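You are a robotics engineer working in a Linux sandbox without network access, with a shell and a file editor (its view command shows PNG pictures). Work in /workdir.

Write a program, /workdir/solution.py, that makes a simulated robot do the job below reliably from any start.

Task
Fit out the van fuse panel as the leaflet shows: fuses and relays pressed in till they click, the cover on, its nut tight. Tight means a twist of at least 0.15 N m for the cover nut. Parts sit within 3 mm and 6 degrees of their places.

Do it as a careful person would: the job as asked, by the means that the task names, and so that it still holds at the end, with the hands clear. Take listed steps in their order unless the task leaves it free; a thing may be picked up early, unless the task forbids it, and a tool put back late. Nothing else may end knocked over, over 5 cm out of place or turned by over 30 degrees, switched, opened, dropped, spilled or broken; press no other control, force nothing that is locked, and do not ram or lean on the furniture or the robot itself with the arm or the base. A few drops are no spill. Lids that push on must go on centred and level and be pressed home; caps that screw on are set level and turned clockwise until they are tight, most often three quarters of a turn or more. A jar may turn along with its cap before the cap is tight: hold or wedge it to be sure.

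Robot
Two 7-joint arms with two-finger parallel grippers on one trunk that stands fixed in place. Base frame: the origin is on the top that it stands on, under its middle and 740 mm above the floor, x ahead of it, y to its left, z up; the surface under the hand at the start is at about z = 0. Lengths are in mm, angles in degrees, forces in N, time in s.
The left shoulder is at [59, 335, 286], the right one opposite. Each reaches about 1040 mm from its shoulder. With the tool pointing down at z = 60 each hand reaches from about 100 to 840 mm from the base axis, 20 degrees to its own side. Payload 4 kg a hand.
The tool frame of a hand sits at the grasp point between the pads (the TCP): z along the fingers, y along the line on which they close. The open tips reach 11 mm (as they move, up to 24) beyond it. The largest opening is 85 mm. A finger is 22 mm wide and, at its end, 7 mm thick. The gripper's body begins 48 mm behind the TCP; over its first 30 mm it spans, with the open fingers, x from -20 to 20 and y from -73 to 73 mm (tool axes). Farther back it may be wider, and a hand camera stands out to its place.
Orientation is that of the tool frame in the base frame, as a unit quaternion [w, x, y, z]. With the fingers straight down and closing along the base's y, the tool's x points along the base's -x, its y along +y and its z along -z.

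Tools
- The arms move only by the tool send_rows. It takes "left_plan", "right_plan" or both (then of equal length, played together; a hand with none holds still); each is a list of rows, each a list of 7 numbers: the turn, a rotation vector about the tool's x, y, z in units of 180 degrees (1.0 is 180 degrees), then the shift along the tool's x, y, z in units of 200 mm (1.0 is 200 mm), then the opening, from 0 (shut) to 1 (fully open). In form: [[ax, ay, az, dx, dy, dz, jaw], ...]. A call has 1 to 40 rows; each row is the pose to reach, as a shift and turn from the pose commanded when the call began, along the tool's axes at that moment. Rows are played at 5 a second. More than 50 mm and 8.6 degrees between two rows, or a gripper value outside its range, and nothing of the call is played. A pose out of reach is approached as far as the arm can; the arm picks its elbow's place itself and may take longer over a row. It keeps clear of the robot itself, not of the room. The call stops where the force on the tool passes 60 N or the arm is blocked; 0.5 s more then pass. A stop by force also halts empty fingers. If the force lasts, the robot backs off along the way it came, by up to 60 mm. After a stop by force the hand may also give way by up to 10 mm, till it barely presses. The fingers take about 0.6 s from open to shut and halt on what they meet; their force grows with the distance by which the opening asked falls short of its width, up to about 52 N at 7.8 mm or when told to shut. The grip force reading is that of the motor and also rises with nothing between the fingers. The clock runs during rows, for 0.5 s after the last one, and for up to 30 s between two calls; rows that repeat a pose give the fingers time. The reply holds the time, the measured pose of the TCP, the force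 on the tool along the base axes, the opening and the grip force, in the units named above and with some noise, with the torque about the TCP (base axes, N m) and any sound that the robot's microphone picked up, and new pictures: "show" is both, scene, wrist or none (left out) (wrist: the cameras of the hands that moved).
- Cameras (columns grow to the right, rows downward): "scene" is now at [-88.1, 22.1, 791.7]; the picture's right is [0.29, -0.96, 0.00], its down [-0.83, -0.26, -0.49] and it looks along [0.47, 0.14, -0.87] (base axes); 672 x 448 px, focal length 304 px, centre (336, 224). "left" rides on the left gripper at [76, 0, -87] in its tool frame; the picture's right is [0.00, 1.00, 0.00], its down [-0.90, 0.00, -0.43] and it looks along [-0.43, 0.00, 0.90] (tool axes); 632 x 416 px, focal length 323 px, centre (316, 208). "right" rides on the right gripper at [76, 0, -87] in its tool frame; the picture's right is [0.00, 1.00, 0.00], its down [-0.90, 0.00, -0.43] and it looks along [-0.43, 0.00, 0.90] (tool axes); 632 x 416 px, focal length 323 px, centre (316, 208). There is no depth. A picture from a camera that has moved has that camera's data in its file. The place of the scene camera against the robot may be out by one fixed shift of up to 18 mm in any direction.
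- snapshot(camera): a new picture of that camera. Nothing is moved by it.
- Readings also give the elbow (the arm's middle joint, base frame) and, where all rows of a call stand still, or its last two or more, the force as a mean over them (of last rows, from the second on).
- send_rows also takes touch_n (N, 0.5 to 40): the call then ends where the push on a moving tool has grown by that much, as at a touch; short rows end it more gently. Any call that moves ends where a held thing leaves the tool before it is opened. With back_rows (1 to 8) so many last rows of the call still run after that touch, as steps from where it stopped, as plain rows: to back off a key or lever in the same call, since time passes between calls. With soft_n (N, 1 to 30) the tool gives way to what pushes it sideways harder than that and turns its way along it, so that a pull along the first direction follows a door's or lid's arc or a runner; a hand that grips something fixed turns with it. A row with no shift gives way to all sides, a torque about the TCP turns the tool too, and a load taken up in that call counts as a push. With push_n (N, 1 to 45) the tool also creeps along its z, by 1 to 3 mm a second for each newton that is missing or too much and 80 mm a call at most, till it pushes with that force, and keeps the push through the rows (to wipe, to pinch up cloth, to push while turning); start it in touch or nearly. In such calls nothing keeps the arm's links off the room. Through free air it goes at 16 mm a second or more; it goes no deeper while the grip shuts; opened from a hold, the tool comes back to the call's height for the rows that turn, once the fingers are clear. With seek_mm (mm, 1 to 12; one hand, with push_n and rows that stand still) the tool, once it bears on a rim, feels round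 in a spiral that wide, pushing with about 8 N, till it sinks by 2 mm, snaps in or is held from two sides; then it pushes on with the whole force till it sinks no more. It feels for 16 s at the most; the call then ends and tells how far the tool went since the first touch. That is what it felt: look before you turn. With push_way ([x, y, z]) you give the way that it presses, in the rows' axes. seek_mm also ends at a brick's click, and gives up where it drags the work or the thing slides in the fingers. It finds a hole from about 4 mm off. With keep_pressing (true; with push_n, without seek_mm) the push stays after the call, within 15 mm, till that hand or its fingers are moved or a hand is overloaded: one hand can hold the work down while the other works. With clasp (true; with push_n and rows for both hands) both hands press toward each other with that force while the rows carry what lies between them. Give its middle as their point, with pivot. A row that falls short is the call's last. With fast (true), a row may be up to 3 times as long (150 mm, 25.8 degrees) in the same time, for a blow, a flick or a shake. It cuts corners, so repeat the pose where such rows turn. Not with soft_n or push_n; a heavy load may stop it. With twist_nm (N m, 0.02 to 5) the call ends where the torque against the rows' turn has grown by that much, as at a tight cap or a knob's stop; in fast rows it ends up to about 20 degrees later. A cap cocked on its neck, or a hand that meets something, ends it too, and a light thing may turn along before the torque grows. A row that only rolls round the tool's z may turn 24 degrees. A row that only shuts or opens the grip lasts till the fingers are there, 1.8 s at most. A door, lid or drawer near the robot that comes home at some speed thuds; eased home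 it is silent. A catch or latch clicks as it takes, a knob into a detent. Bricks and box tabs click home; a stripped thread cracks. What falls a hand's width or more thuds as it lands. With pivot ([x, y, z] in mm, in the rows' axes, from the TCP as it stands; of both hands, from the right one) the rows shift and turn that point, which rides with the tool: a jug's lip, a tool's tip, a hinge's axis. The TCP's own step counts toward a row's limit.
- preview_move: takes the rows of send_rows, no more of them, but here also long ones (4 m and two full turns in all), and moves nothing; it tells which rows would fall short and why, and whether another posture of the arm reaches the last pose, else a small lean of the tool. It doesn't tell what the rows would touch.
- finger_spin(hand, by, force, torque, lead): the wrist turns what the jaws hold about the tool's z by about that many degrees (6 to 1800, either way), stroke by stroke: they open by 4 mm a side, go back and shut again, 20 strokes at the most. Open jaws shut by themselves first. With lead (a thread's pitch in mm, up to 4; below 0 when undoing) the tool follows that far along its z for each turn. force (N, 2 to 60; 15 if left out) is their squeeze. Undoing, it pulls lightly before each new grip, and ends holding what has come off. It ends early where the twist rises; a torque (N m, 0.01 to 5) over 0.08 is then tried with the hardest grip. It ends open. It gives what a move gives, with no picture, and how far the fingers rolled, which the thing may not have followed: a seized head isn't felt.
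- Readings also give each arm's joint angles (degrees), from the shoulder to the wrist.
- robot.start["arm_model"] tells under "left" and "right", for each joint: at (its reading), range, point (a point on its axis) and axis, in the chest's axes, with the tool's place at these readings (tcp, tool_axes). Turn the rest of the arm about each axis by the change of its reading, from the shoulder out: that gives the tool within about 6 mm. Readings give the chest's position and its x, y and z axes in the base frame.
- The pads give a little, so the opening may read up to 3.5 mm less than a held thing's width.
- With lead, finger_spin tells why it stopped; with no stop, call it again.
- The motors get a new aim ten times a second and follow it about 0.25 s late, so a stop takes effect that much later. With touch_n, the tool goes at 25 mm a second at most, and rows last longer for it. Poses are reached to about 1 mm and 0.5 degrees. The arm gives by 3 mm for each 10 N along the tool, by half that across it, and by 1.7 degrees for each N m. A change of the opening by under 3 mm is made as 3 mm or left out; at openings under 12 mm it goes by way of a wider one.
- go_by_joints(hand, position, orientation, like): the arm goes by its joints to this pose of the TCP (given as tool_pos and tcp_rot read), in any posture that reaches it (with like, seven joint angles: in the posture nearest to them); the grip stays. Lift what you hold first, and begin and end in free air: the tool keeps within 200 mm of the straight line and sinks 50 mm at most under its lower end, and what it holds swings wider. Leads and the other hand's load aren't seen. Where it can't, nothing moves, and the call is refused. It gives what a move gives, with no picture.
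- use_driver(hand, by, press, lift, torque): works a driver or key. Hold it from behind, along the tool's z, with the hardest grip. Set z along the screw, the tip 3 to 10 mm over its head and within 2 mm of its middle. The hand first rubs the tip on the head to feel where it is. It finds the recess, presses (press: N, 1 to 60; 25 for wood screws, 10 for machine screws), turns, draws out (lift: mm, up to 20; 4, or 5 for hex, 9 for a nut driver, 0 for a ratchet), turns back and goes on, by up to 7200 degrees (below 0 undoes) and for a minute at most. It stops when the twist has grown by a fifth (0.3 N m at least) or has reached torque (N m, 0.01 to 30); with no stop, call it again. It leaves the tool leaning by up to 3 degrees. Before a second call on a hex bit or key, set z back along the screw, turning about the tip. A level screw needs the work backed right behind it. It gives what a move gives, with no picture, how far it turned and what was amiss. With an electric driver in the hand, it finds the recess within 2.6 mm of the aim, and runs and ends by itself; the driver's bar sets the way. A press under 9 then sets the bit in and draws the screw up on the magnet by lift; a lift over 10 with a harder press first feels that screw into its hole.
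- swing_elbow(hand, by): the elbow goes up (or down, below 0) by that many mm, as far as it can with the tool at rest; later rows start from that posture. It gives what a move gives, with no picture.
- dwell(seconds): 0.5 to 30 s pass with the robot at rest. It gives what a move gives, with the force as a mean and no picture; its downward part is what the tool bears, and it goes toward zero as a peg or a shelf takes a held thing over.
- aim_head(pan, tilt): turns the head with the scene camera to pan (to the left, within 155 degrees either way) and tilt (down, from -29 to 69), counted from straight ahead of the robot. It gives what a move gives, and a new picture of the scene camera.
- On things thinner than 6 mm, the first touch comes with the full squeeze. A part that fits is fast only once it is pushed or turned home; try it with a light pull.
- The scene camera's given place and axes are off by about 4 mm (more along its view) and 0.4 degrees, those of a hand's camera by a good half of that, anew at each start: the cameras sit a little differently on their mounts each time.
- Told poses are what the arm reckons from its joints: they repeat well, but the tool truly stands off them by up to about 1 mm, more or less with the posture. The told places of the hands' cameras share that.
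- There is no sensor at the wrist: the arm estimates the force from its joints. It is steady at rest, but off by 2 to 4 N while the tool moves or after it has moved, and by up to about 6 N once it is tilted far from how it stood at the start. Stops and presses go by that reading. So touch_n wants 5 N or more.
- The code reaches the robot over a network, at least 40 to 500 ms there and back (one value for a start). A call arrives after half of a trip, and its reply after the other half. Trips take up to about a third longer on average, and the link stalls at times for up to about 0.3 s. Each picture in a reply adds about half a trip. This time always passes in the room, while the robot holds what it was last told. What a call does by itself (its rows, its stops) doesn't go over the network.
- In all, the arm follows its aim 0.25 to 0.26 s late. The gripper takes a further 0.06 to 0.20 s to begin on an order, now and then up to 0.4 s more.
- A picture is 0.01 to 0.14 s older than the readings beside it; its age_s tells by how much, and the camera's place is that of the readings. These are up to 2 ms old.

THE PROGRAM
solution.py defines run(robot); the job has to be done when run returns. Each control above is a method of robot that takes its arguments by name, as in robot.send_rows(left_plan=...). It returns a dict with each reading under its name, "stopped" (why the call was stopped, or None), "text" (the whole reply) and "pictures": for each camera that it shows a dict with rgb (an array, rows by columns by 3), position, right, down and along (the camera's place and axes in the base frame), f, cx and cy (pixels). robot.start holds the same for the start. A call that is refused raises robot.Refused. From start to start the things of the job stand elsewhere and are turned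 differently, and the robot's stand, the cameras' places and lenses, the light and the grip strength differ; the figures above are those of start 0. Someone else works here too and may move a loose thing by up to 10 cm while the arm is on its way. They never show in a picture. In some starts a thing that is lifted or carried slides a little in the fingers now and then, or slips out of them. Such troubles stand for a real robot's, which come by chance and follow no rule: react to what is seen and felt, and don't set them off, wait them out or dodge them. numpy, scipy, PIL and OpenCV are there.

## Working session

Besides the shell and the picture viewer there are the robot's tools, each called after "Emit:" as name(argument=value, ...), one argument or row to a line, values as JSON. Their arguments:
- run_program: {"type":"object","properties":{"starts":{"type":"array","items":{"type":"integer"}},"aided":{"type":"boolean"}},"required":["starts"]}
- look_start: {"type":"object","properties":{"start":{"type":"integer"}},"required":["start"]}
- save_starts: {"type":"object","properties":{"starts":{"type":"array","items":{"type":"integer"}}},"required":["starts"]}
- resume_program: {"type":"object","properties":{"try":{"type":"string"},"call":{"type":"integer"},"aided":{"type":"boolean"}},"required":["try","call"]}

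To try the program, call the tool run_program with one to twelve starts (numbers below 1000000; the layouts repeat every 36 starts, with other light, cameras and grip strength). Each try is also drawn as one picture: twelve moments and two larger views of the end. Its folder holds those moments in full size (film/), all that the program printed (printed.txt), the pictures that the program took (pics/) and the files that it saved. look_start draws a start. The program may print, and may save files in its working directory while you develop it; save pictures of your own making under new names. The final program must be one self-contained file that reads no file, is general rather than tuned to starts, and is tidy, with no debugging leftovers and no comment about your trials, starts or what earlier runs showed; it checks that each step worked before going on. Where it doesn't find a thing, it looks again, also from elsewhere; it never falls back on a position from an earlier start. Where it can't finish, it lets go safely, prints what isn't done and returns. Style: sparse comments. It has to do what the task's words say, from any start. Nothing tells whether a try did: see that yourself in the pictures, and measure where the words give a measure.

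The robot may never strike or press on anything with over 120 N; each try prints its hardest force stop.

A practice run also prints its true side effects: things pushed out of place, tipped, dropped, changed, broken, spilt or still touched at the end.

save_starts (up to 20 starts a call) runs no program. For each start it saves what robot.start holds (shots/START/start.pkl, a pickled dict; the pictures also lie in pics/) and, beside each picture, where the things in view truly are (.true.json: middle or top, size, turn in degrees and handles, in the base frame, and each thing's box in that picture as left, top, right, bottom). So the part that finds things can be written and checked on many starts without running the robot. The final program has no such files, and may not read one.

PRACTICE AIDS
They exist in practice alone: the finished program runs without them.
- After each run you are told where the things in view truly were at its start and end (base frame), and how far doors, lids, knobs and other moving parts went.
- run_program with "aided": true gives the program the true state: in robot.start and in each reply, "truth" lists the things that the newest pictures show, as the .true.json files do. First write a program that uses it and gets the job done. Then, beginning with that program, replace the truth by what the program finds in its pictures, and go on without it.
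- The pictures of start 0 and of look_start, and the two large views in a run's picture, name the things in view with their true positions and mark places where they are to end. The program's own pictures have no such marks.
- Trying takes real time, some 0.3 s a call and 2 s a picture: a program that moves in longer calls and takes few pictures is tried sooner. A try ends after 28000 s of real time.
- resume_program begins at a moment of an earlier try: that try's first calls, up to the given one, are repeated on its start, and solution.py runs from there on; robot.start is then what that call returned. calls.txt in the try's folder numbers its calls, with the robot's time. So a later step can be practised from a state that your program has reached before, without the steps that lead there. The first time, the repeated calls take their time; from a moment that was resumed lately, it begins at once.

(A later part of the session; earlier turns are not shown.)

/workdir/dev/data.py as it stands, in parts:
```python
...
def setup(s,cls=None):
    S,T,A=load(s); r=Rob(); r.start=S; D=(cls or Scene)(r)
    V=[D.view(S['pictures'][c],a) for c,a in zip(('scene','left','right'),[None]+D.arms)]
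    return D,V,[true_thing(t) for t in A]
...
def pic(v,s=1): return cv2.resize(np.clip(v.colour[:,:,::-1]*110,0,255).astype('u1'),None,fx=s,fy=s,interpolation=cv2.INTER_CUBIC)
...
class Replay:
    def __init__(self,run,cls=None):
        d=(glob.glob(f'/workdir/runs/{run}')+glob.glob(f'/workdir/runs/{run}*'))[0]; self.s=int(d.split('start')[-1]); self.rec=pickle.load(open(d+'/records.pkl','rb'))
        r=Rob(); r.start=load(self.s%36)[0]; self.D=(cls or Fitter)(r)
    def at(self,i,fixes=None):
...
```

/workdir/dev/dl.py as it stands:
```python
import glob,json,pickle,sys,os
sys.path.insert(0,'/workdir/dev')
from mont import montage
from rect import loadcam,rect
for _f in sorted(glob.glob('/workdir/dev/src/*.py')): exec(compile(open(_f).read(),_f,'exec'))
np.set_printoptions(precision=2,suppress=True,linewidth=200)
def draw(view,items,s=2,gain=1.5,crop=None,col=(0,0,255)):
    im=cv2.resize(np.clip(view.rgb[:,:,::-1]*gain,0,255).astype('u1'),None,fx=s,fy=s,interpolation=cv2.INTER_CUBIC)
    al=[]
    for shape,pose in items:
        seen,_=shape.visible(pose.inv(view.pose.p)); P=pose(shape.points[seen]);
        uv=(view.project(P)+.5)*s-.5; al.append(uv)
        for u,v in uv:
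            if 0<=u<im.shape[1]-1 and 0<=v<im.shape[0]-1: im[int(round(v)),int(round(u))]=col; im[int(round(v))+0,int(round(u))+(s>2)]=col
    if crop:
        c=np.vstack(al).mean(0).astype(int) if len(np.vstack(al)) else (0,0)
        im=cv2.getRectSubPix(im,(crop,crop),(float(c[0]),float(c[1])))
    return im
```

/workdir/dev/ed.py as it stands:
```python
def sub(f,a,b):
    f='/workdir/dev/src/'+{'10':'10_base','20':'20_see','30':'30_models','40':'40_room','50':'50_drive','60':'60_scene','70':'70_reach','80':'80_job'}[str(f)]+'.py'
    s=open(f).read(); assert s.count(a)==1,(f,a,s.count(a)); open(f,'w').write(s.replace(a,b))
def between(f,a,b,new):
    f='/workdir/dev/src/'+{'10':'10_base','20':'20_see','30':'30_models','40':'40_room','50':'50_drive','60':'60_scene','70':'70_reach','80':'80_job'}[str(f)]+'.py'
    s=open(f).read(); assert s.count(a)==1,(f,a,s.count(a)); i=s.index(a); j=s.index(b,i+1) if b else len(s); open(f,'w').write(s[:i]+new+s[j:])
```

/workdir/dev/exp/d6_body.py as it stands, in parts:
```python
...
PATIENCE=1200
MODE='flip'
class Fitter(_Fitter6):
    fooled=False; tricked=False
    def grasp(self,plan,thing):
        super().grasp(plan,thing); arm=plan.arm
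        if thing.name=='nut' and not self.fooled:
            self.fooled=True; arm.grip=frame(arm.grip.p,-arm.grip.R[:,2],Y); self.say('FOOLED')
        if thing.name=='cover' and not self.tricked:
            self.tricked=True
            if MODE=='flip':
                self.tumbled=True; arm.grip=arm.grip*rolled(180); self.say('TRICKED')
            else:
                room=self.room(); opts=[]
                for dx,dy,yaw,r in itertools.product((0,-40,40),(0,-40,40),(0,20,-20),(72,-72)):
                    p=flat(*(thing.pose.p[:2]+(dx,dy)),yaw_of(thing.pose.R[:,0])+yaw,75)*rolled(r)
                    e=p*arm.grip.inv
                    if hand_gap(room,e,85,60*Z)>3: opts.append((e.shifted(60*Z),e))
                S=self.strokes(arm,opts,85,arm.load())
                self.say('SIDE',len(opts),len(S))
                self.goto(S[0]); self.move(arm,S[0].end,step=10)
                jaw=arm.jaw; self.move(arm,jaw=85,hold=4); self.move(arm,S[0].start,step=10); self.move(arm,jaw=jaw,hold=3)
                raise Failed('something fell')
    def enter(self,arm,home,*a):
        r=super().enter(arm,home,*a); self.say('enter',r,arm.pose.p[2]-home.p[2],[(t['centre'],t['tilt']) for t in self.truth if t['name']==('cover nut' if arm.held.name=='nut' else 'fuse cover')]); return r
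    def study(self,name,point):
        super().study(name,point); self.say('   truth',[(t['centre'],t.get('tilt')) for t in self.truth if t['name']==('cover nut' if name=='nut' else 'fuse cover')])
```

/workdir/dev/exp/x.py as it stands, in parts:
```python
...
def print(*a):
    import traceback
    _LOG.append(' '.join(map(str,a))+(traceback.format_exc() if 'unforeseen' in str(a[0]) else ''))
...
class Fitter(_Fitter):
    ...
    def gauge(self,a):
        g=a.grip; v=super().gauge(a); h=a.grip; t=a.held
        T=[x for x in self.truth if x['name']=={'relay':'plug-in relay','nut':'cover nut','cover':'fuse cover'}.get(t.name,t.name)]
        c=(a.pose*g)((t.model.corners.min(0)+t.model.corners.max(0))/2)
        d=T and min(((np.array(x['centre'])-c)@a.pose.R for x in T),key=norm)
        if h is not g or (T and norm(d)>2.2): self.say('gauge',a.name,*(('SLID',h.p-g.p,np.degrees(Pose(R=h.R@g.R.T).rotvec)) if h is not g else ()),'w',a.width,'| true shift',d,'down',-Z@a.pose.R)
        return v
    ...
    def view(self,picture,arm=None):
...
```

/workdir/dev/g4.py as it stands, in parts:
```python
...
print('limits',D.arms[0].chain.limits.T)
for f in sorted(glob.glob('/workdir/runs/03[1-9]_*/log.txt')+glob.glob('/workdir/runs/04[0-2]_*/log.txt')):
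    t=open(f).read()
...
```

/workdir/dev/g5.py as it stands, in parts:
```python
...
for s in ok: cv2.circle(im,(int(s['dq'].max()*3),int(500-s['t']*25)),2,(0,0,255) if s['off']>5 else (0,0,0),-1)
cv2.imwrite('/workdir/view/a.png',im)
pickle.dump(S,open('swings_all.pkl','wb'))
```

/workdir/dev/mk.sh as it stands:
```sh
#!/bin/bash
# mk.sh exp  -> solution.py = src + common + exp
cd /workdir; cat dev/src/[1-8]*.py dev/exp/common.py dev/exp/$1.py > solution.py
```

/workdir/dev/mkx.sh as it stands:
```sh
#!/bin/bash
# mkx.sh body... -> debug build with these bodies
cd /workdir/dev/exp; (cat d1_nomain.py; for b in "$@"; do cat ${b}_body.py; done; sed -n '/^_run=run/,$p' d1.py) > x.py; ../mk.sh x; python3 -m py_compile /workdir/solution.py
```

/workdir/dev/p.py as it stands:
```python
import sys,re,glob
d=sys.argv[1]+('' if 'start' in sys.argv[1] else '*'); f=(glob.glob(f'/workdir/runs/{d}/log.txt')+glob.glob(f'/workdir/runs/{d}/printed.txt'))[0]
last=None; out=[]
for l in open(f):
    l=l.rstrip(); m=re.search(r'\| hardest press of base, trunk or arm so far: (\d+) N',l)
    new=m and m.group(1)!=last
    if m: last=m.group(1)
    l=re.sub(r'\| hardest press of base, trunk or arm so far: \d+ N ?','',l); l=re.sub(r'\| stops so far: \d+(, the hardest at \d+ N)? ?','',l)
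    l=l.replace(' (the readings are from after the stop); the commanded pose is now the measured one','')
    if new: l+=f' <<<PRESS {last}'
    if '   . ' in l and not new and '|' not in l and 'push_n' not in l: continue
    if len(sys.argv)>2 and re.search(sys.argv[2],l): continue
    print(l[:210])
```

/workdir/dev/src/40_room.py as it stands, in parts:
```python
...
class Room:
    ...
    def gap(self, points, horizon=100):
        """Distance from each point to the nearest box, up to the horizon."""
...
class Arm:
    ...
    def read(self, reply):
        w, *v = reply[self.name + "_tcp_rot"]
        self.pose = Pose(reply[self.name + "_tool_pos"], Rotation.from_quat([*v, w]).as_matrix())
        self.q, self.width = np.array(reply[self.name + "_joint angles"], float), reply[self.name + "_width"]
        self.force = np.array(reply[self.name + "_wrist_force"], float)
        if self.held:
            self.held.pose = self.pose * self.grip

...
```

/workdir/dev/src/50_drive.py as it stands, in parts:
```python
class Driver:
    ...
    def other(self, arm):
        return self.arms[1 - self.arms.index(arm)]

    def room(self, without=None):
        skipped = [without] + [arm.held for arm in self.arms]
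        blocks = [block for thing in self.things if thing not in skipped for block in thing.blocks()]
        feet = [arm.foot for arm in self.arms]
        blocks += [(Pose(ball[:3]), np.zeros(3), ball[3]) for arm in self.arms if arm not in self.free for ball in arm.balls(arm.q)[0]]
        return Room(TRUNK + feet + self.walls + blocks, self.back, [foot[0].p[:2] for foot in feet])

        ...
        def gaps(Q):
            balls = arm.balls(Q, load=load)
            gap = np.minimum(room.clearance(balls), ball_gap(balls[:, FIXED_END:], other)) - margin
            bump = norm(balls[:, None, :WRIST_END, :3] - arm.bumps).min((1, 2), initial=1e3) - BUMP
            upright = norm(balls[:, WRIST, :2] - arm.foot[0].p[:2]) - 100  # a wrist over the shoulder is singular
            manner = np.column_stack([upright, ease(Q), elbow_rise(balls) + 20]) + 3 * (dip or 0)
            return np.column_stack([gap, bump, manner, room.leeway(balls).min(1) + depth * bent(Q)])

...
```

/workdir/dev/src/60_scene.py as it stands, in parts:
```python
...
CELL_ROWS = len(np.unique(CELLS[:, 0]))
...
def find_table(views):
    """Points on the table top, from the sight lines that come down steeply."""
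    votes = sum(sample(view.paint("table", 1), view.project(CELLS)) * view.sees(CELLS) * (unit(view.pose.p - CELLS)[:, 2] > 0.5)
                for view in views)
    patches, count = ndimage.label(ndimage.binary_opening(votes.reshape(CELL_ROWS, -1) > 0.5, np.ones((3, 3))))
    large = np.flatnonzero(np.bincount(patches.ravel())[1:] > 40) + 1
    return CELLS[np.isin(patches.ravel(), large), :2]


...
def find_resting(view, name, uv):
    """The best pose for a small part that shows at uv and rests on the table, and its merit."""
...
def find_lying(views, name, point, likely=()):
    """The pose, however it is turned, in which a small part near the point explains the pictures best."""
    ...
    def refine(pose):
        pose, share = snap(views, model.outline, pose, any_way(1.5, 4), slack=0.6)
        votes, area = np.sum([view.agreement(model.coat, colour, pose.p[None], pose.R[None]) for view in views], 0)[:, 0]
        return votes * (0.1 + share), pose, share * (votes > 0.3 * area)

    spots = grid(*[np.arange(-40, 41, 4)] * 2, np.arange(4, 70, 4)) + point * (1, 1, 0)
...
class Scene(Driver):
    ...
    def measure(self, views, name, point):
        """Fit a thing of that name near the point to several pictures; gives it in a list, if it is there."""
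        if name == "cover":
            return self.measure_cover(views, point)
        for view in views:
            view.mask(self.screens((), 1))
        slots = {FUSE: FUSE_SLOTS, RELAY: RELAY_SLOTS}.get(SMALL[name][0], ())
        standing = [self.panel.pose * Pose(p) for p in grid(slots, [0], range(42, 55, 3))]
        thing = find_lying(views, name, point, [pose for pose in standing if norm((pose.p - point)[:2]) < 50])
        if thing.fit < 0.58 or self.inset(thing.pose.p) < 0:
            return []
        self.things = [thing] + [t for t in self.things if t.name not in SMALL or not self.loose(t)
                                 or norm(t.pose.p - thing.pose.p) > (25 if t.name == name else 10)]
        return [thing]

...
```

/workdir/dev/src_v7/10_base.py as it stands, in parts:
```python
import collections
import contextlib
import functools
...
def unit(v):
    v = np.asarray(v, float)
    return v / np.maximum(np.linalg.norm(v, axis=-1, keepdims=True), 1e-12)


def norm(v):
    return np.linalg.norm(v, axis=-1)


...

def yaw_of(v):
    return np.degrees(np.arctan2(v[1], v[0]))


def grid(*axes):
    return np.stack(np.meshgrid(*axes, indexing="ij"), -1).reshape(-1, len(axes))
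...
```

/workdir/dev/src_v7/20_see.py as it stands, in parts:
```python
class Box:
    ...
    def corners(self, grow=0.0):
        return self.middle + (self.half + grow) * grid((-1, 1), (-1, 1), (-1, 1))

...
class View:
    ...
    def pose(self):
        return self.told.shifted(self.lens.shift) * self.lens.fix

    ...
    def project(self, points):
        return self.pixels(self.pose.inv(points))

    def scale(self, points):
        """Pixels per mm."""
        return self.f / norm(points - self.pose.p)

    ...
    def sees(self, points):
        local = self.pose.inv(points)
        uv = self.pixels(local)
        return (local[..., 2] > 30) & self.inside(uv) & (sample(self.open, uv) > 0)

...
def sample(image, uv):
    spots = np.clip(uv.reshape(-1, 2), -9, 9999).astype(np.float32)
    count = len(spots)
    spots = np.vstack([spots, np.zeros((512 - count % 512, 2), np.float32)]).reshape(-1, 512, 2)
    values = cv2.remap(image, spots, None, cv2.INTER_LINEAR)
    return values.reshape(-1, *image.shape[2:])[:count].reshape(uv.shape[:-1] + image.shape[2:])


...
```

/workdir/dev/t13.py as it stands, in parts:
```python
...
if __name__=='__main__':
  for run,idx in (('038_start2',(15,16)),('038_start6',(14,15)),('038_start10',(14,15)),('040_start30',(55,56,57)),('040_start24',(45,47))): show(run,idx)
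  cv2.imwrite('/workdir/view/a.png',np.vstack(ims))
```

```bash
cd /workdir/dev; export OMP_NUM_THREADS=1; cat > t15.py <<'EOF'
from data import *
R=Replay('043_start89'); ims=[]
for i,r in enumerate(R.rec):
    if 256<=r['n']<=338 and r['arm']:
        v=R.at(i); t=[x for x in v.truth if x['name']=='plug-in relay' and x['centre'][0]<100]
        print(i,r['n'],r['arm'],r['stack'][2:6],[(x['centre'],x.get('tilt')) for x in t])
        if 'study' in r['stack'] and len(ims)<8:
            im=pic(v); im[v.open==0]=im[v.open==0]//2+np.array([60,0,0],'u1')
            uv=v.project(np.array([8,-385,14.])).astype(int); im=cv2.copyMakeBorder(im,100,100,100,100,0)[uv[1]:uv[1]+200,uv[0]:uv[0]+200]; im=cv2.resize(im,(300,300)); cv2.putText(im,str(i),(5,20),0,.6,(0,255,255)); ims.append(im)
while len(ims)<8: ims.append(ims[0]*0)
cv2.imwrite('/workdir/view/a.png',np.vstack([np.hstack(ims[:4]),np.hstack(ims[4:])]))
EOF
python3 t15.py
```

```text
37 258 right ['lose', 'fit', 'fit', 'run'] [([7.0, -378.0, 14.0], 90)]
39 261 right ['fit', 'fit', 'run', 'run'] [([7.0, -378.0, 14.0], 90)]
40 264 right ['look_at', 'look_over', 'study', 'study'] [([7.0, -378.0, 14.0], 90)]
41 266 right ['look_at', 'look_over', 'study', 'study'] [([7.0, -378.0, 14.0], 90)]
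42 268 right ['fit', 'fit', 'run', 'run'] [([7.0, -378.0, 14.0], 90)]
43 275 right ['fit', 'fit', 'run', 'run'] [([12.0, -381.0, 14.0], 90)]
44 277 right ['look_at', 'look_over', 'study', 'study'] [([12.0, -381.0, 14.0], 90)]
45 279 right ['look_at', 'look_over', 'study', 'study'] [([12.0, -381.0, 14.0], 90)]
46 281 right ['fit', 'fit', 'run', 'run'] [([12.0, -381.0, 14.0], 90)]
47 289 right ['fit', 'fit', 'run', 'run'] [([17.0, -382.0, 14.0], 90)]
48 291 right ['look_at', 'look_over', 'study', 'study'] [([17.0, -382.0, 14.0], 90)]
49 296 right ['look_at', 'look_over', 'study', 'study'] [([17.0, -382.0, 14.0], 90)]
50 298 right ['fit', 'fit', 'run', 'run'] [([17.0, -382.0, 14.0], 90)]
54 312 right ['fit', 'fit', 'run', 'run'] [([21.0, -384.0, 14.0], 90)]
55 314 right ['look_at', 'look_over', 'study', 'study'] [([21.0, -384.0, 14.0], 90)]
56 317 right ['look_at', 'look_over', 'study', 'study'] [([21.0, -384.0, 14.0], 90)]
57 322 right ['look_at', 'look_over', 'study', 'study'] [([21.0, -384.0, 14.0], 90)]
58 324 right ['look_at', 'look_over', 'study', 'study'] [([21.0, -384.0, 14.0], 90)]
59 329 right ['fit', 'fit', 'run', 'run'] [([21.0, -384.0, 14.0], 90)]
60 331 right ['look_at', 'look_over', 'study', 'study'] [([21.0, -384.0, 14.0], 90)]
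61 333 right ['look_at', 'look_over', 'study', 'study'] [([21.0, -384.0, 14.0], 90)]
62 337 right ['look_at', 'look_over', 'study', 'study'] [([21.0, -384.0, 14.0], 90)]
```

View /workdir/view/a.png

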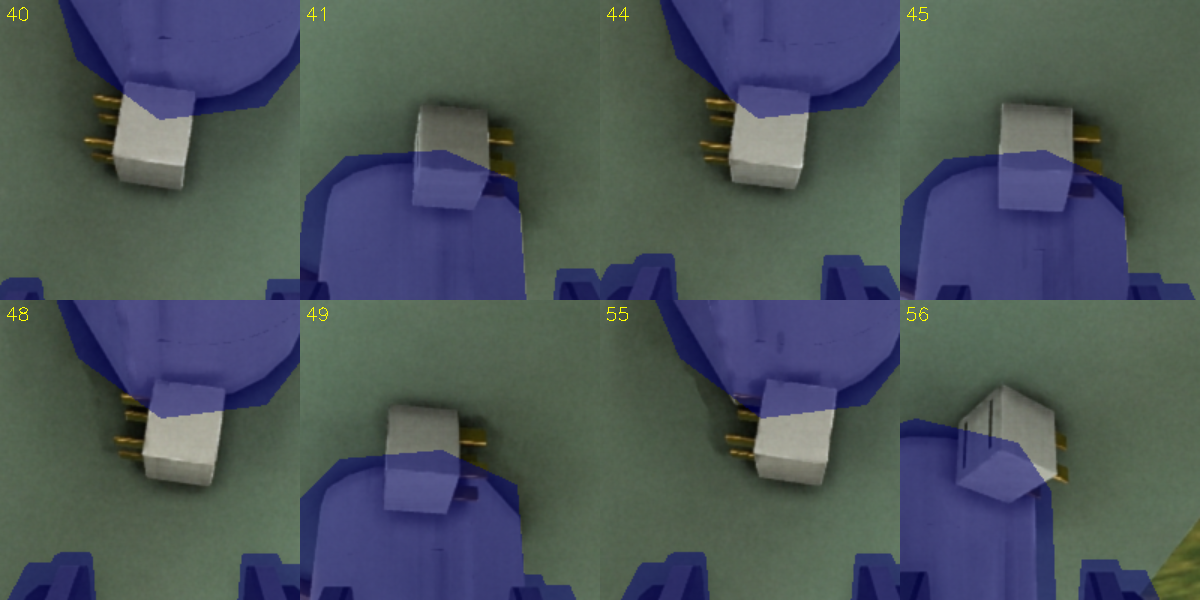

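```bash
cd /workdir/dev; export OMP_NUM_THREADS=1 OPENBLAS_NUM_THREADS=1; cat > t16.py <<'EOF'
from data import *
import re,time
NAMES={'relay':'plug-in relay','nut':'cover nut'}
out=[]
for d in sorted(glob.glob('/workdir/runs/03[6-9]_*')+glob.glob('/workdir/runs/04[0-9]_*')):
    if not os.path.exists(d+'/records.pkl') or '038_start2' in d: continue
    L=open(d+'/log.txt').read(); R=None
    st=[(int(m.group(1)),m.group(2),np.array(m.group(3).split(),float)) for m in re.finditer(r'\[(\d+) \d+s\] STUDY (.*?) \[(.*?)\]',L)]
    for k,(n,name,p) in enumerate(st):
        if name=='cover': continue
        R=R or Replay(os.path.basename(d)); nxt=st[k+1][0] if k+1<len(st) else 1e9; idx=[]
        for i,r in enumerate(R.rec):
            if n<r['n']<=nxt:
                if 'study' in r['stack'] and r['arm']: idx.append(i)
                else: break
        if len(idx)<2: continue
        V=[R.at(i) for i in idx]; D=R.D
        T=[t for v in V[::-1] for t in v.truth if t['name']==NAMES.get(name,name) and norm((np.array(t['centre'])-p)[:2])<45]
        D.things=[t for t in D.things if t.fitted or not(t.name==name and norm((t.pose.p-p)[:2])<35)]
        column=p*(1,1,0)+np.arange(6,71,2)[:,None]*Z; gaps=D.room().gap(column); top=column[np.flatnonzero(np.r_[True,gaps[:-1]<0])[-1]]
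        f=D.measure(V,name,top); s='none'
        if f:
            t=f[0]; c=t.pose((t.model.corners.min(0)+t.model.corners.max(0))/2); tilt=np.degrees(np.arccos(t.pose.R[2,2].clip(-1,1)))
            s=f'fit {t.fit:.2f} low {t.pose(t.model.corners)[:,2].min():.0f} '+(f"err {min(norm(c-x['centre']) for x in T):.0f} tilt {tilt:.0f}/{T[0].get('tilt')}" if T else 'FALSE')
        elif T: s='MISSED'
        print(os.path.basename(d),n,name.replace(' ','_'),len(idx),s,flush=True)
EOF
time python3 t16.py > a1.txt; wc -l a1.txt; grep -c none a1.txt; grep -v none a1.txt | awk '/MISSED|FALSE/ || $10>3 || $8<-2'
```

```text
172 a1.txt
152
036_start3 1775 yellow_fuse 3 MISSED
043_start89 261 relay 2 fit 0.66 low -14 err 10 tilt 150/90
043_start89 275 relay 2 fit 0.76 low -18 err 14 tilt 134/90
043_start89 289 relay 2 fit 0.74 low -13 err 9 tilt 129/90
043_start89 312 relay 3 MISSED
real	3m20.023s
user	3m14.414s
sys	0m2.238s
```

```bash
cd /workdir/dev; export OMP_NUM_THREADS=1 OPENBLAS_NUM_THREADS=1; cat > e.py <<'EOF'
from ed import *
sub(60,'''        return votes * (0.1 + share), pose, share * (votes > 0.3 * area)
''','''        share *= pose(model.corners)[:, 2].min() > -5
        return votes * (0.1 + share), pose, share * (votes > 0.3 * area)
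''')
sub(60,'''        thing = find_lying(views, name, point, [pose for pose in standing if norm((pose.p - point)[:2]) < 50])
''','''        resting = [find_resting(view, name, view.project(point + 6 * Z))[0].pose for view in views]
        thing = find_lying(views, name, point, [pose for pose in standing + resting if norm((pose.p - point)[:2]) < 50])
''')
EOF
python3 e.py; time python3 t16.py > a2.txt; grep -c none a2.txt; paste -d'|' a1.txt <(cut -d' ' -f5- a2.txt) | grep -v 'none|none'
```

```text
152
036_start19 81 yellow_fuse 3 fit 0.94 low 0 err 1 tilt 90/90|fit 0.94 low 0 err 1 tilt 90/90
036_start3 1775 yellow_fuse 3 MISSED|MISSED
039_start24 25 yellow_fuse 3 fit 0.91 low 0 err 1 tilt 90/90|fit 0.91 low 0 err 1 tilt 90/90
040_start10 141 orange_fuse 3 fit 0.89 low 2 err 2 tilt 104/106|fit 0.89 low 2 err 2 tilt 104/106
040_start10 251 relay 3 fit 0.87 low -0 err 0 tilt 90/90|fit 0.88 low 0 err 0 tilt 90/90
040_start10 374 relay 3 fit 0.89 low 0 err 1 tilt 90/90|fit 0.89 low 0 err 1 tilt 90/90
040_start24 25 yellow_fuse 3 fit 0.89 low -0 err 1 tilt 90/90|fit 0.89 low -0 err 1 tilt 90/90
040_start24 110 green_fuse 3 fit 0.59 low 19 err 1 tilt 4/0|fit 0.59 low 19 err 1 tilt 4/0
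040_start27 285 relay 3 fit 0.93 low 0 err 1 tilt 90/90|fit 0.92 low 0 err 1 tilt 90/90
040_start30 62 green_fuse 3 fit 0.91 low 0 err 1 tilt 90/90|fit 0.91 low 0 err 1 tilt 90/90
042_start30 110 nut 3 fit 0.75 low 0 err 1 tilt 0/0|fit 0.77 low -0 err 1 tilt 0/0
043_start76 243 relay 3 fit 0.98 low -0 err 0 tilt 90/90|fit 0.98 low 0 err 0 tilt 90/90
043_start80 211 blue_fuse 3 fit 0.96 low -0 err 1 tilt 90/90|fit 0.96 low -0 err 1 tilt 90/90
043_start88 231 red_fuse 3 fit 0.79 low -0 err 1 tilt 90/90|fit 0.82 low 0 err 1 tilt 90/90
043_start88 267 blue_fuse 3 fit 0.95 low -0 err 1 tilt 90/90|fit 0.95 low 0 err 1 tilt 90/90
043_start89 261 relay 2 fit 0.66 low -14 err 10 tilt 150/90|fit 0.95 low 0 err 1 tilt 90/90
043_start89 275 relay 2 fit 0.76 low -18 err 14 tilt 134/90|MISSED
043_start89 289 relay 2 fit 0.74 low -13 err 9 tilt 129/90|fit 0.65 low 0 err 6 tilt 180/90
043_start89 312 relay 3 MISSED|fit 0.94 low 0 err 0 tilt 90/90
043_start89 329 relay 3 fit 0.96 low 0 err 0 tilt 90/90|fit 0.96 low 0 err 0 tilt 90/90
real	3m41.424s
user	3m35.955s
sys	0m2.317s
```

```bash
cd /workdir/dev; sed -i "s/^MODE='flip'/MODE='side'/; s/fooled=False; tricked=False/fooled=True; tricked=False/" exp/d6_body.py; ./mkx.sh d6
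```

```text
(no output)
```

Emit:
run_program(
  starts=[12,18,21],
  aided=true,
)

```text
start 12: the program ran to its end; ended at 597 s after 139 calls; force stops 0; side effects: none; picture: runs/044_start12/film.png
truly, at the start (base frame, mm): fuse cover middle [405.0, 168.0, 18.0], turned 38.0 degrees; yellow fuse middle [244.0, 417.0, 5.0], turned -23.0 degrees; green fuse middle [346.0, 522.0, 5.0], turned -111.0 degrees; yellow fuse middle [587.0, 329.0, 5.0], turned 7.0 degrees; orange fuse middle [516.0, 726.0, 5.0], turned -11.0 degrees; red fuse middle [654.0, 513.0, 5.0], turned -9.0 degrees; blue fuse middle [304.0, 386.0, 5.0], turned -162.0 degrees; plug-in relay middle [230.0, 341.0, 14.0], turned -148.0 degrees; plug-in relay middle [222.0, 33.0, 14.0], turned 142.0 degrees; cover nut middle [564.0, 215.0, 7.0], turned -42.0 degrees; brown fuse middle [537.0, 523.0, 20.0], turned -135.0 degrees; fuse holder middle [537.0, 523.0, 8.0], turned -135.0 degrees; leaflet middle [627.0, 36.0, 133.0], turned -132.0 degrees; relay holder middle [106.0, 92.0, 8.0], turned -135.0 degrees
truly, at the end (base frame, mm): fuse cover middle [315.0, 252.0, 44.0], turned 45.0 degrees; yellow fuse middle [244.0, 417.0, 5.0], turned -23.0 degrees; green fuse middle [346.0, 522.0, 5.0], turned -111.0 degrees; yellow fuse middle [587.0, 329.0, 5.0], turned 7.0 degrees; orange fuse middle [516.0, 726.0, 5.0], turned -11.0 degrees; red fuse middle [654.0, 513.0, 5.0], turned -9.0 degrees; blue fuse middle [304.0, 386.0, 5.0], turned -162.0 degrees; plug-in relay middle [230.0, 341.0, 14.0], turned -148.0 degrees; plug-in relay middle [222.0, 33.0, 14.0], turned 142.0 degrees; cover nut middle [315.0, 251.0, 69.0], turned 152.0 degrees; brown fuse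 middle [537.0, 523.0, 20.0], turned -135.0 degrees; fuse holder middle [537.0, 523.0, 8.0], turned -135.0 degrees
1 retries; The panel is fitted out.

start 18: the program ran to its end; ended at 499 s after 147 calls; force stops 0; side effects: none; picture: runs/044_start18/film.png
truly, at the start (base frame, mm): fuse cover middle [430.0, -356.0, 18.0], turned 68.0 degrees; yellow fuse middle [414.0, -53.0, 5.0], turned -10.0 degrees; green fuse middle [307.0, 167.0, 5.0], turned -118.0 degrees; yellow fuse middle [116.0, 235.0, 5.0], turned 83.0 degrees; orange fuse middle [323.0, 260.0, 5.0], turned -1.0 degrees; red fuse middle [123.0, 166.0, 5.0], turned 124.0 degrees; blue fuse middle [292.0, 47.0, 5.0], turned -146.0 degrees; plug-in relay middle [125.0, -144.0, 14.0], turned -63.0 degrees; plug-in relay middle [285.0, -439.0, 14.0], turned -45.0 degrees; cover nut middle [27.0, 224.0, 7.0], turned 80.0 degrees; leaflet middle [631.0, -158.0, 133.0], turned -90.0 degrees; brown fuse middle [210.0, 150.0, 20.0], turned -90.0 degrees
truly, at the end (base frame, mm): fuse cover middle [245.0, -200.0, 44.0], turned -90.0 degrees; yellow fuse middle [414.0, -53.0, 5.0], turned -10.0 degrees; green fuse middle [307.0, 167.0, 5.0], turned -118.0 degrees; yellow fuse middle [116.0, 235.0, 5.0], turned 83.0 degrees; orange fuse middle [323.0, 260.0, 5.0], turned -1.0 degrees; red fuse middle [123.0, 166.0, 5.0], turned 124.0 degrees; blue fuse middle [292.0, 47.0, 5.0], turned -146.0 degrees; plug-in relay middle [125.0, -144.0, 14.0], turned -63.0 degrees; plug-in relay middle [285.0, -439.0, 14.0], turned -45.0 degrees; cover nut middle [245.0, -200.0, 69.0], turned 166.0 degrees; relay holder middle [210.0, -460.0, 8.0], turned -90.0 degrees; brown fuse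 middle [210.0, 150.0, 20.0], turned -90.0 degrees; fuse holder middle [210.0, 150.0, 8.0], turned -90.0 degrees; leaflet middle [632.0, -158.0, 133.0], turned -90.0 degrees
1 retries; The panel is fitted out.

start 21: the program ran to its end; ended at 454 s after 121 calls; force stops 0; side effects: none; picture: runs/044_start21/film.png
truly, at the start (base frame, mm): fuse cover middle [341.0, 101.0, 18.0], turned -158.0 degrees; yellow fuse middle [276.0, 405.0, 5.0], turned -113.0 degrees; green fuse middle [680.0, 531.0, 5.0], turned -164.0 degrees; yellow fuse middle [458.0, 263.0, 5.0], turned 180.0 degrees; orange fuse middle [617.0, 707.0, 5.0], turned 77.0 degrees; red fuse middle [426.0, 534.0, 5.0], turned 38.0 degrees; blue fuse middle [546.0, 307.0, 5.0], turned 131.0 degrees; plug-in relay middle [152.0, 310.0, 14.0], turned 105.0 degrees; plug-in relay middle [2.0, 119.0, 14.0], turned -54.0 degrees; cover nut middle [517.0, 366.0, 7.0], turned 159.0 degrees; brown fuse middle [537.0, 523.0, 20.0], turned -135.0 degrees; fuse holder middle [537.0, 523.0, 8.0], turned -135.0 degrees; leaflet middle [626.0, 18.0, 133.0], turned -134.0 degrees; relay holder middle [106.0, 92.0, 8.0], turned -135.0 degrees
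truly, at the end (base frame, mm): fuse cover middle [314.0, 251.0, 44.0], turned -135.0 degrees; yellow fuse middle [276.0, 405.0, 5.0], turned -113.0 degrees; green fuse middle [680.0, 531.0, 5.0], turned -164.0 degrees; yellow fuse middle [458.0, 263.0, 5.0], turned 180.0 degrees; orange fuse middle [617.0, 707.0, 5.0], turned 77.0 degrees; red fuse middle [426.0, 534.0, 5.0], turned 38.0 degrees; blue fuse middle [546.0, 307.0, 5.0], turned 131.0 degrees; plug-in relay middle [152.0, 310.0, 14.0], turned 105.0 degrees; plug-in relay middle [2.0, 119.0, 14.0], turned -54.0 degrees; cover nut middle [315.0, 251.0, 69.0], turned -158.0 degrees; relay holder middle [106.0, 92.0, 8.0], turned -135.0 degrees
1 retries; The panel is fitted out.
```

```bash
cd /workdir/dev; for s in 12 18 21; do echo "== $s"; python3 p.py 044_start$s 'park|panel_in|look_at|fix|finger_spin|studied False|\]        [a-z ]+\[[^]]*\] up \[[^]]*\] sharp [0-9.]+ fit [0-9.]+ (d|no)|push_n|touch$' | awk '/FIT cover/{f=1} /FIT nut/{f=0} f' | sed -E 's/ +/ /g' | cut -c1-150; done
```

```text
== 12
[22 85s] === FIT cover 0
[25 93s] grasp cover right cost 1 tilt 0 open 70 sharp 0.95 fit 0.83 up [0. 0. 1.] [405.07 168.09 0. ] d [0.07 0.09 0. ] yaw -0.3
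[29 104s] width 56.3
[29 104s] SIDE 33 22
something fell; trying again
[37 120s] LOSE right [459.14 118.55 147.73] panel frame [ -8.78 195.74 147.88]
[40 122s] STUDY cover [459.14 118.55 0. ]
[55 175s] cover [434.06 130.21 0. ] up [-0. -0. 1.] sharp 1.02 fit 0.75 studied True d [-0.94 -0.79 0. ] yaw 0.3
[55 175s] truth [([435.0, 131.0, 18.0], 0)]
[57 190s] grasp cover left cost 0 tilt 0 open 70 sharp 1.02 fit 0.75 up [-0. -0. 1.] [434.06 130.21 0. ] d [-0.94 -0.79 0. ] yaw 0.3
[61 200s] width 56.3
[61 200s] insert left
[66 212s] enter True -0.017360687397513175 [([315.0, 252.0, 144.0], 0)]
[69 218s] done
== 18
[25 81s] === FIT cover 0
[27 84s] grasp cover right cost 11 tilt 15 open 70 sharp 0.89 fit 0.80 up [0. 0. 1.] [ 430.1 -355.89 0. ] d [0.1 0.11 0. ] yaw 0.2
[31 93s] width 56.5
[31 93s] SIDE 31 121
something fell; trying again
[39 112s] LOSE right [ 450.32 -308.25 147.49] panel frame [107.64 205.56 147.53]
[42 113s] STUDY cover [ 450.32 -308.25 0. ]
[44 118s] cover [ 438.46 -311.83 0. ] up [0. 0. 1.] sharp 0.89 fit 1.00 studied True d [ 0.46 -0.83 0. ] yaw -0.5
[44 118s] truth [([438.0, -311.0, 18.0], 0)]
[46 127s] grasp cover right cost 12 tilt 15 open 70 sharp 0.89 fit 1.00 up [0. 0. 1.] [ 438.46 -311.83 0. ] d [ 0.46 -0.83 0. ] yaw -0.5
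[50 137s] width 56.5
[50 137s] insert right
[56 152s] enter True 0.30894196728149836 [([245.0, -200.0, 144.0], 0)]
[59 158s] done
== 21
[27 95s] === FIT cover 0
[29 97s] grasp cover right cost 0 tilt 0 open 70 sharp 0.94 fit 0.82 up [0. 0. 1.] [341.3 101.67 0. ] d [0.3 0.67 0. ] yaw 0.6
[33 106s] width 56.2
[33 106s] SIDE 42 46
something fell; trying again
[40 121s] LOSE right [392.7 48.82 147.24] panel frame [ 89.02 198.71 147.47]
[43 123s] STUDY cover [392.7 48.82 0. ]
[46 129s] cover [385.23 67.66 0. ] up [ 0. -0. 1.] sharp 0.85 fit 0.98 studied True d [1.23 2.66 0. ] yaw 0.1
[46 129s] truth [([384.0, 65.0, 18.0], 0)]
[50 144s] grasp cover right cost 0 tilt 0 open 70 sharp 0.85 fit 0.98 up [ 0. -0. 1.] [385.23 67.66 0. ] d [1.23 2.66 0. ] yaw 0.1
[54 153s] width 56.2
[54 153s] insert right
[57 156s] gauge right w 56.2 | true shift [-2.49 1.08 0.1 ] down [-0. -0.01 1. ]
[61 168s] enter True 0.096077977136801 [([313.0, 249.0, 144.0], 0)]
[64 174s] done
```

```bash
cd /workdir/dev; export OMP_NUM_THREADS=1; cat > t17.py <<'EOF'
from data import *
ims=[]
for s in range(36):
    D,V,T=setup(s); L=[t for t in T if t.name=='leaflet']
    if not L: print('no leaflet',s); continue
    L=L[0]; u,w=np.meshgrid(np.linspace(-110,110,260),np.linspace(0.84,0.50,110))
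    P=L.pose(u[...,None]*X-96*Y+w[...,None]*np.array([0,134,265.]))
    v=max(V,key=lambda v:(v.sees(P)*v.scale(P)*(v.pose.p-P).dot(L.pose.R@unit(np.cross(X,(0,134,265))))/norm(v.pose.p-P)).mean())
    im=sample(v.rgb,v.project(P))[:,:,::-1]; im=np.clip(im/np.percentile(im.reshape(-1,3),85,0)*215,0,255).astype('u1').copy(); cv2.putText(im,str(s),(2,104),0,.5,(0,0,255),2); ims.append(im)
while len(ims)%5: ims.append(ims[0]*0)
cv2.imwrite('/workdir/view/a.png',np.vstack([np.hstack(ims[i:i+5]) for i in range(0,len(ims),5)]))
EOF
python3 t17.py
```

```text
no leaflet 32/workdir/dev/t17.py:9: RuntimeWarning: divide by zero encountered in divide
  im=sample(v.rgb,v.project(P))[:,:,::-1]; im=np.clip(im/np.percentile(im.reshape(-1,3),85,0)*215,0,255).astype('u1').copy(); cv2.putText(im,str(s),(2,104),0,.5,(0,0,255),2); ims.append(im)
/workdir/dev/t17.py:9: RuntimeWarning: invalid value encountered in divide
  im=sample(v.rgb,v.project(P))[:,:,::-1]; im=np.clip(im/np.percentile(im.reshape(-1,3),85,0)*215,0,255).astype('u1').copy(); cv2.putText(im,str(s),(2,104),0,.5,(0,0,255),2); ims.append(im)
/workdir/dev/t17.py:9: RuntimeWarning: invalid value encountered in cast
  im=sample(v.rgb,v.project(P))[:,:,::-1]; im=np.clip(im/np.percentile(im.reshape(-1,3),85,0)*215,0,255).astype('u1').copy(); cv2.putText(im,str(s),(2,104),0,.5,(0,0,255),2); ims.append(im)
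```

View /workdir/view/a.png

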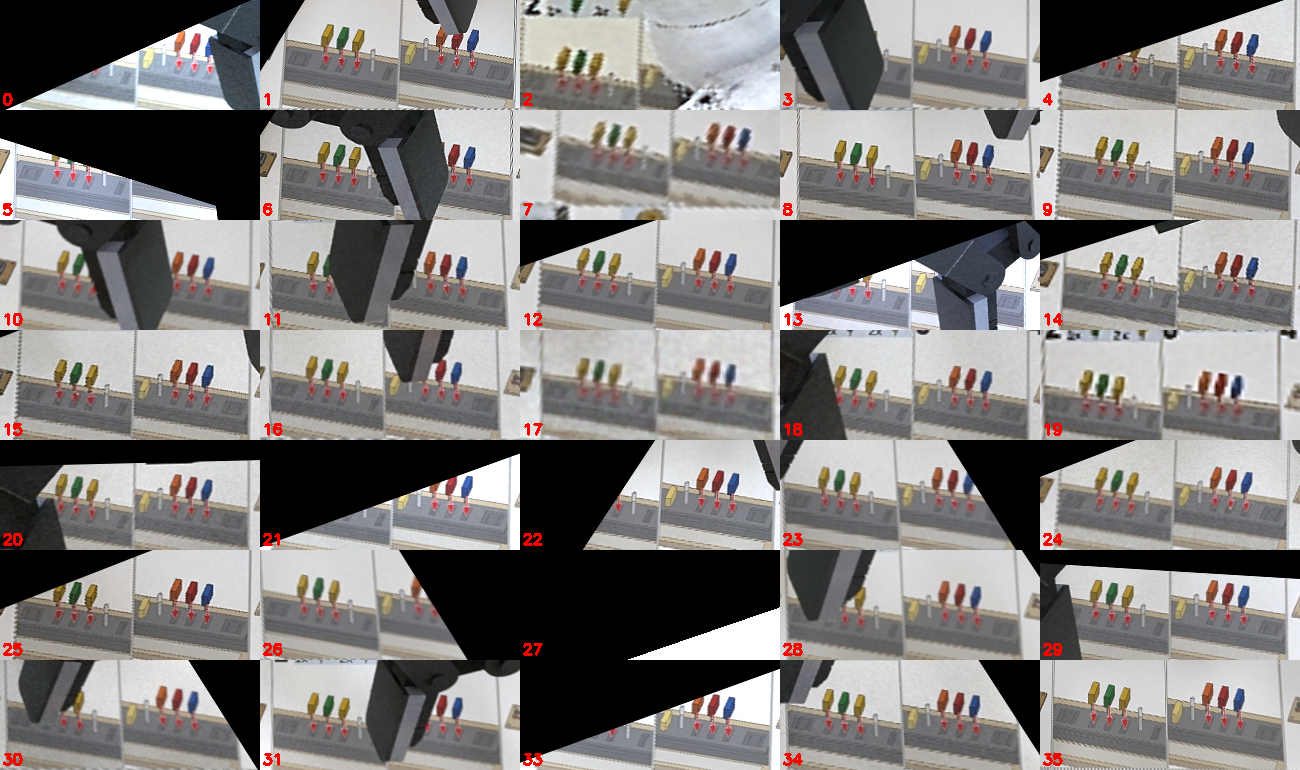

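```bash
cd /workdir; cat dev/src/[1-8]*.py > /tmp/s.py; python3 - <<'EOF'
import ast,re,collections
src=open('/tmp/s.py').read(); tree=ast.parse(src)
words=collections.Counter(re.findall(r'[A-Za-z_]\w*',src))
defs=set()
for n in ast.walk(tree):
    if isinstance(n,(ast.FunctionDef,ast.ClassDef)): defs.add(n.name)
    if isinstance(n,ast.Name) and isinstance(n.ctx,ast.Store): defs.add(n.id)
    if isinstance(n,ast.Attribute) and isinstance(n.ctx,ast.Store): defs.add(n.attr)
    if isinstance(n,ast.alias): defs.add(n.asname or n.name)
print('once:',[d for d in defs if words[d]<2])
for f in ast.walk(tree):
    if isinstance(f,ast.FunctionDef):
        st={n.id for n in ast.walk(f) if isinstance(n,ast.Name) and isinstance(n.ctx,ast.Store)}|{a.arg for a in f.args.args}
        ld={n.id for n in ast.walk(f) if isinstance(n,ast.Name) and isinstance(n.ctx,ast.Load)}
        u=st-ld-{'_','self'}
        if u: print('unused in',f.name,u)
L=src.split('\n'); print(collections.Counter(min(len(l),140)//5*5 for l in L if len(l)>115))
for i,l in enumerate(L):
    if len(l)>128: print(i+1,len(l),l.strip()[:70])
print('--comments'); 
for i,l in enumerate(L):
    if '#' in l: print(i+1,l[l.index('#'):])
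EOF
```

```text
once: ['yaw_of', '__mul__', '__call__']
unused in find_table {'count'}
Counter({120: 39, 115: 33, 125: 12, 130: 6, 135: 3})
630 135 FALLEN_COVER = Model(COVER.boxes, Coat(COVER.body.spots("veiled", 11),
911 135 blocks += [(Pose(ball[:3]), np.zeros(3), ball[3]) for arm in self.arms
1135 135 pose = max(pose, pose * rolled(180), key=lambda way: snap(views, COVER
1499 130 cost = 0.1 * np.abs(Q - arm.q).sum(1) + 30 * (Q[:, 1] < 0) + 120 * (ea
1524 130 options = [stroke for arm in arms or self.arms for stroke in self.stro
1555 131 views += self.look_over(self.panel.pose(BLOCK_TOP * Z), (270, 220, 220
1760 131 ways = [0.4 * max(0, way.cost - 50) + 80 * (way.end.R[2, 2] > -0.8) fo
1761 131 cost += min(ways or [20 + 0.4 * extra for extra, taken in ready[arm] i
1820 131 turns = [turn(Z, yaw - 90 * side) @ turn(Y, lean) @ upright for yaw, l
--comments
251 # Colours are taken relative to the table's. Hue range and least saturation of the strong ones:
349 # from afar, small things blur into the table
365 # Clear plastic looks paler and bluer than the table round it.
380 # Whatever lies under it is veiled: neither dark nor strong in colour.
550 # The panel's frame: on the table under the stud, x away from the terminals, y away from the label.
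636 # The hand, in its tool frame.
640 # mm per N along the tool
678 # Joint, share of the way to the next joint, and radius of the balls that fill an arm.
684 # the radius reckoned for an unseen thing that an arm has met
1014 # a wrist over the shoulder is singular
1042 # Model, and the paint and height at which its middle shows.
1277 # A hand that stands out there might be caught in something: it stays at rest.
1333 # else it may lean on something
1463 # with the shoulder turned over, the way to other postures is long
1465 # a straight wrist is singular
1644 # The leaflet's steps: what goes where along the panel.
1647 # Height when seated, how far above that it stops if it misses its hole, the play that frees it from the fingers,
1648 # and the forces with which the fingers can push it.
1653 # seconds for one step
1654 # the cost of a grip that serves only to lay a part elsewhere
1880 # with its roof down, it stops high
1909 # with its collar up, the nut slips past the thread
```

```bash
cd /workdir/dev; rm -rf src_v7; cp -r src src_v7; cat > e.py <<'EOF'
from ed import *
sub(10,'''def yaw_of(v):
    return np.degrees(np.arctan2(v[1], v[0]))


''','')
sub(10,'import collections\n','''"""Fits out the van fuse panel: six fuses, two relays, the cover and its nut.

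The things are found by matching simple models of them to the pictures. One hand picks a part up and, if it can't set
it in from that grip, passes it to the other. Lengths are in mm, angles in degrees, forces in N.
"""
import collections
''')
sub(60,'patches, count = ndimage.label(ndimage.binary_opening(votes.reshape(CELL_ROWS, -1) > 0.5, np.ones((3, 3))))','patches = ndimage.label(ndimage.binary_opening(votes.reshape(CELL_ROWS, -1) > 0.5, np.ones((3, 3))))[0]')
EOF
python3 e.py; printf '\ndef yaw_of(v): return np.degrees(np.arctan2(v[1], v[0]))\n' >> exp/common.py; grep -n -E '^.{121,}$' src/* | sed -E 's/^src\/([0-9]+)_[a-z]+\.py/\1/'
```

```text
20:191:            return np.minimum.reduce([band(red, -0.08, 0.2, 0.04), band(blue, -0.45, 0.1, 0.06), np.clip(bright - 0.2, 0, 1)])
20:196:        table = np.minimum.reduce([band(red, -0.32, -0.1, 0.04), band(blue, -0.36, -0.06, 0.04), ramp(bright, 0.4, 0.1)])
20:202:        weight = cv2.resize(((table > 0) & (self.open > 0)).astype(np.float32), size, interpolation=cv2.INTER_AREA) > 0.99
20:225:        weight = coat.areas * facing / norm(local) * np.minimum(self.f / norm(local), 3 / coat.blur) ** 2 * (local[..., 2] > 30)
20:230:        votes = sum((weight[:, index] * sample(self.paint(colour if paint == "own" else paint, blur), uv[:, index])).sum(1)
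20:258:        return np.where(shown, sample(self.creases, uv + np.outer(way, (0, self.size[1]))), 0.2) @ weight / max(weight.sum(), 1)
30:25:    edges = list(rounded.edges()) + [e for pin in pins for e in pin.edges() if norm(e[1] - e[0]) > 2 and e[0][2] < -half[2]]
30:54:    spots = [spot for paint, x0, x1, y0, y1, z in faces for spot in Box((x0, y0, 0), (x1, y1, z)).spots(paint, 20, (Z,))]
30:112:FALLEN_COVER = Model(COVER.boxes, Coat(COVER.body.spots("veiled", 11), None, 2.5), Outline(COVER.body.edges(), COVER.boxes, 4), (Z, Y))
30:143:                        (80, 0, -97, 23), (52, 0, -113, 14), (52, -30, -157, 22), (52, 0, -157, 22), (52, 30, -157, 22)], float)
30:150:        balls += [(0, s * (half + 5), tip - 8, 13), (0, s * (half + 7), tip - 26, 15), (0, s * (half + 16), tip - 49, 22),
40:57:            near = np.flatnonzero((z < p[2] + extent[2]) & (np.abs(x - p[0]) < extent[0]) & (np.abs(y - p[1]) < extent[1]))
50:23:        blocks += [(Pose(ball[:3]), np.zeros(3), ball[3]) for arm in self.arms if arm not in self.free for ball in arm.balls(arm.q)[0]]
50:44:        view.balls = np.vstack([a.balls(a.q)[0, :ARM_END if a is arm else WRIST_END] for a in self.arms]) + (0, 0, 0, grow)
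50:88:        """Go by the joints to a posture, in legs that keep near the straight line; tells whether nothing was in the way."""
50:117:        """Waypoints to a posture; with `dip` they may go that much deeper than their ends into the strip at the back."""
50:133:        """Go along the waypoints, step by step where something may hang in the way; after a bump, back off and note it."""
60:3:SMALL = {"relay": (RELAY, "grey"), "red fuse": (FUSE, "red"), "orange fuse": (FUSE, "orange"), "blue fuse": (FUSE, "blue"),
60:6:LARGE = {"panel": (PANEL, "dark", BLOCK_TOP), "leaflet": (LEAFLET, "paper", 190), "fuse holder": (FUSE_HOLDER, "light", 16),
60:24:    votes = sum(sample(view.paint("table", 1), view.project(CELLS)) * view.sees(CELLS) * (unit(view.pose.p - CELLS)[:, 2] > 0.5)
60:52:    thing = Thing(name, model, pose, max(view.clarity(model, pose) for view in views), (shown > 0.5) * votes / max(area, 1))
60:93:                if merit > 0.3 * area and points[:, 2].min() > -6 and np.mean([view.sees(points) for view in views]) > 0.5:
60:98:    pose = max(pose, pose * rolled(180), key=lambda way: snap(views, COVER_HOLE, way, on_flat(0.7, 0), (3, 2))[1] + 0.05 * way.R[2, 2])
60:135:        votes, area = np.sum([view.agreement(model.coat, colour, pose.p[None], pose.R[None]) for view in views], 0)[:, 0]
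60:158:    ups = [sign * turns[0][2] for turns in model.rests for sign in (1, -1)] + [unit(pose.R[2] * (1, 1, 0))] * (model is NUT)
60:174:        scores = view.trace(model.outline, pose, shifts) - 0.012 * norm(shifts) - 0.005 * abs(angle) - 0.06 * bool(angle)
60:238:        self.walls = [(panel * Pose(((corners @ way).max() + 100 + spare) * way), (1200, 1200, high) - 1100 * np.abs(way), 0)
60:335:                things = [t for t in things if t.fit and t.sharp > 0.08 and (t.sure or self.plausible(t.name, t.pose.p))]
70:25:        """The ways to make these straight moves, the cheapest first; `dip` is the depth allowed into the strip at the back."""
70:77:        Q, index = arm.chain.postures([Pose((x, side * y, z), turn(Z, yaw) @ DOWN) for x, y, z, yaw in places], (-40, 0, 40))
70:80:        cost = 0.1 * np.abs(Q - arm.q).sum(1) + 30 * (Q[:, 1] < 0) + 120 * (ease(Q) < 0) + 3 * np.maximum(0, 14 - np.abs(Q[:, 5]))
70:89:        """A hand's picture of the point, with as many as may be of the wanted points in it, unlike some earlier ones."""
70:101:                shown = (np.abs(slopes[:, 0]) < 0.9) & (np.abs(slopes[:, 1] + 0.2) < 0.4) & (norm(local) < 1.5 * distance)
70:105:        options = [stroke for arm in arms or self.arms for stroke in self.strokes(arm, list(zip(poses, poses)), arm.width, dip=0)]
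70:136:                views += self.look_over(self.panel.pose(BLOCK_TOP * Z), (270, 220, 220), self.panel.pose(PANEL.corners), (), [arm])
70:163:        """Measure what lies at the point, from several sides if need be, or learn that it isn't a thing of that name."""
70:186:        """Make sure that a thing of that name is known, or better that number of them; the search begins near the point."""
70:204:            for view in self.look_over(self.cells[best], [320], self.cells[(around < 300) & (want >= 0.2 * want[best])]):
80:54:        tip = model.body.middle + (model.body.half[2] - overlap + 5 * abs(np.sin(a))) * Z + (shift + 8 * np.sin(a)) * level
80:86:        found = self.strokes(arm, [(end.shifted(lift), end) for _, end, _ in ends], opening, placed(model.balls, grip), thing)
80:87:        return sorted((s._replace(cost=s.cost + ends[s.index][2], index=ends[s.index][0]) for s in found), key=lambda s: s.cost)
80:119:                    ways = [0.4 * max(0, way.cost - 50) + 80 * (way.end.R[2, 2] > -0.8) for way in self.seatings(arm, thing, grip)]
80:120:                    cost += min(ways or [20 + 0.4 * extra for extra, taken in ready[arm] if hands_apart(thing.model, grip, taken)],
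80:179:            turns = [turn(Z, yaw - 90 * side) @ turn(Y, lean) @ upright for yaw, lean in grid((-60, -30, 0, 30, 60), (30, 55, 85))]
80:185:                for take in self.strokes(taker, [(end.back(60), end) for end in ends], span(thing.model, grip) + 12, dip=40):
80:205:        takes = self.strokes(taker, [(end.back(60), end) for end in (thing.pose * grip.inv for _, grip in grips)], opening)
80:263:                rocked = [arm.aim.nudged(np.r_[0, 0, 0, 0, 0, np.radians(0.7 * k)]) for k in (0, 1, 2, 1, 0, -1, -2, -1, 0)]
80:288:        """Come down on the point with the shut fingers until they touch; gives the tool's height for the point itself."""
80:346:        if (self.room().gap(balls[:, :3]) - balls[:, 3]).min() < 0 or hand_gap(self.room(), stroke.end, opening, 0 * Z) < 1:
80:430:                stop = self.call("finger_spin", hand=arm.name, by=sweep, force=20, torque=NUT_TWIST, lead=NUT_LEAD)["stopped"]
```

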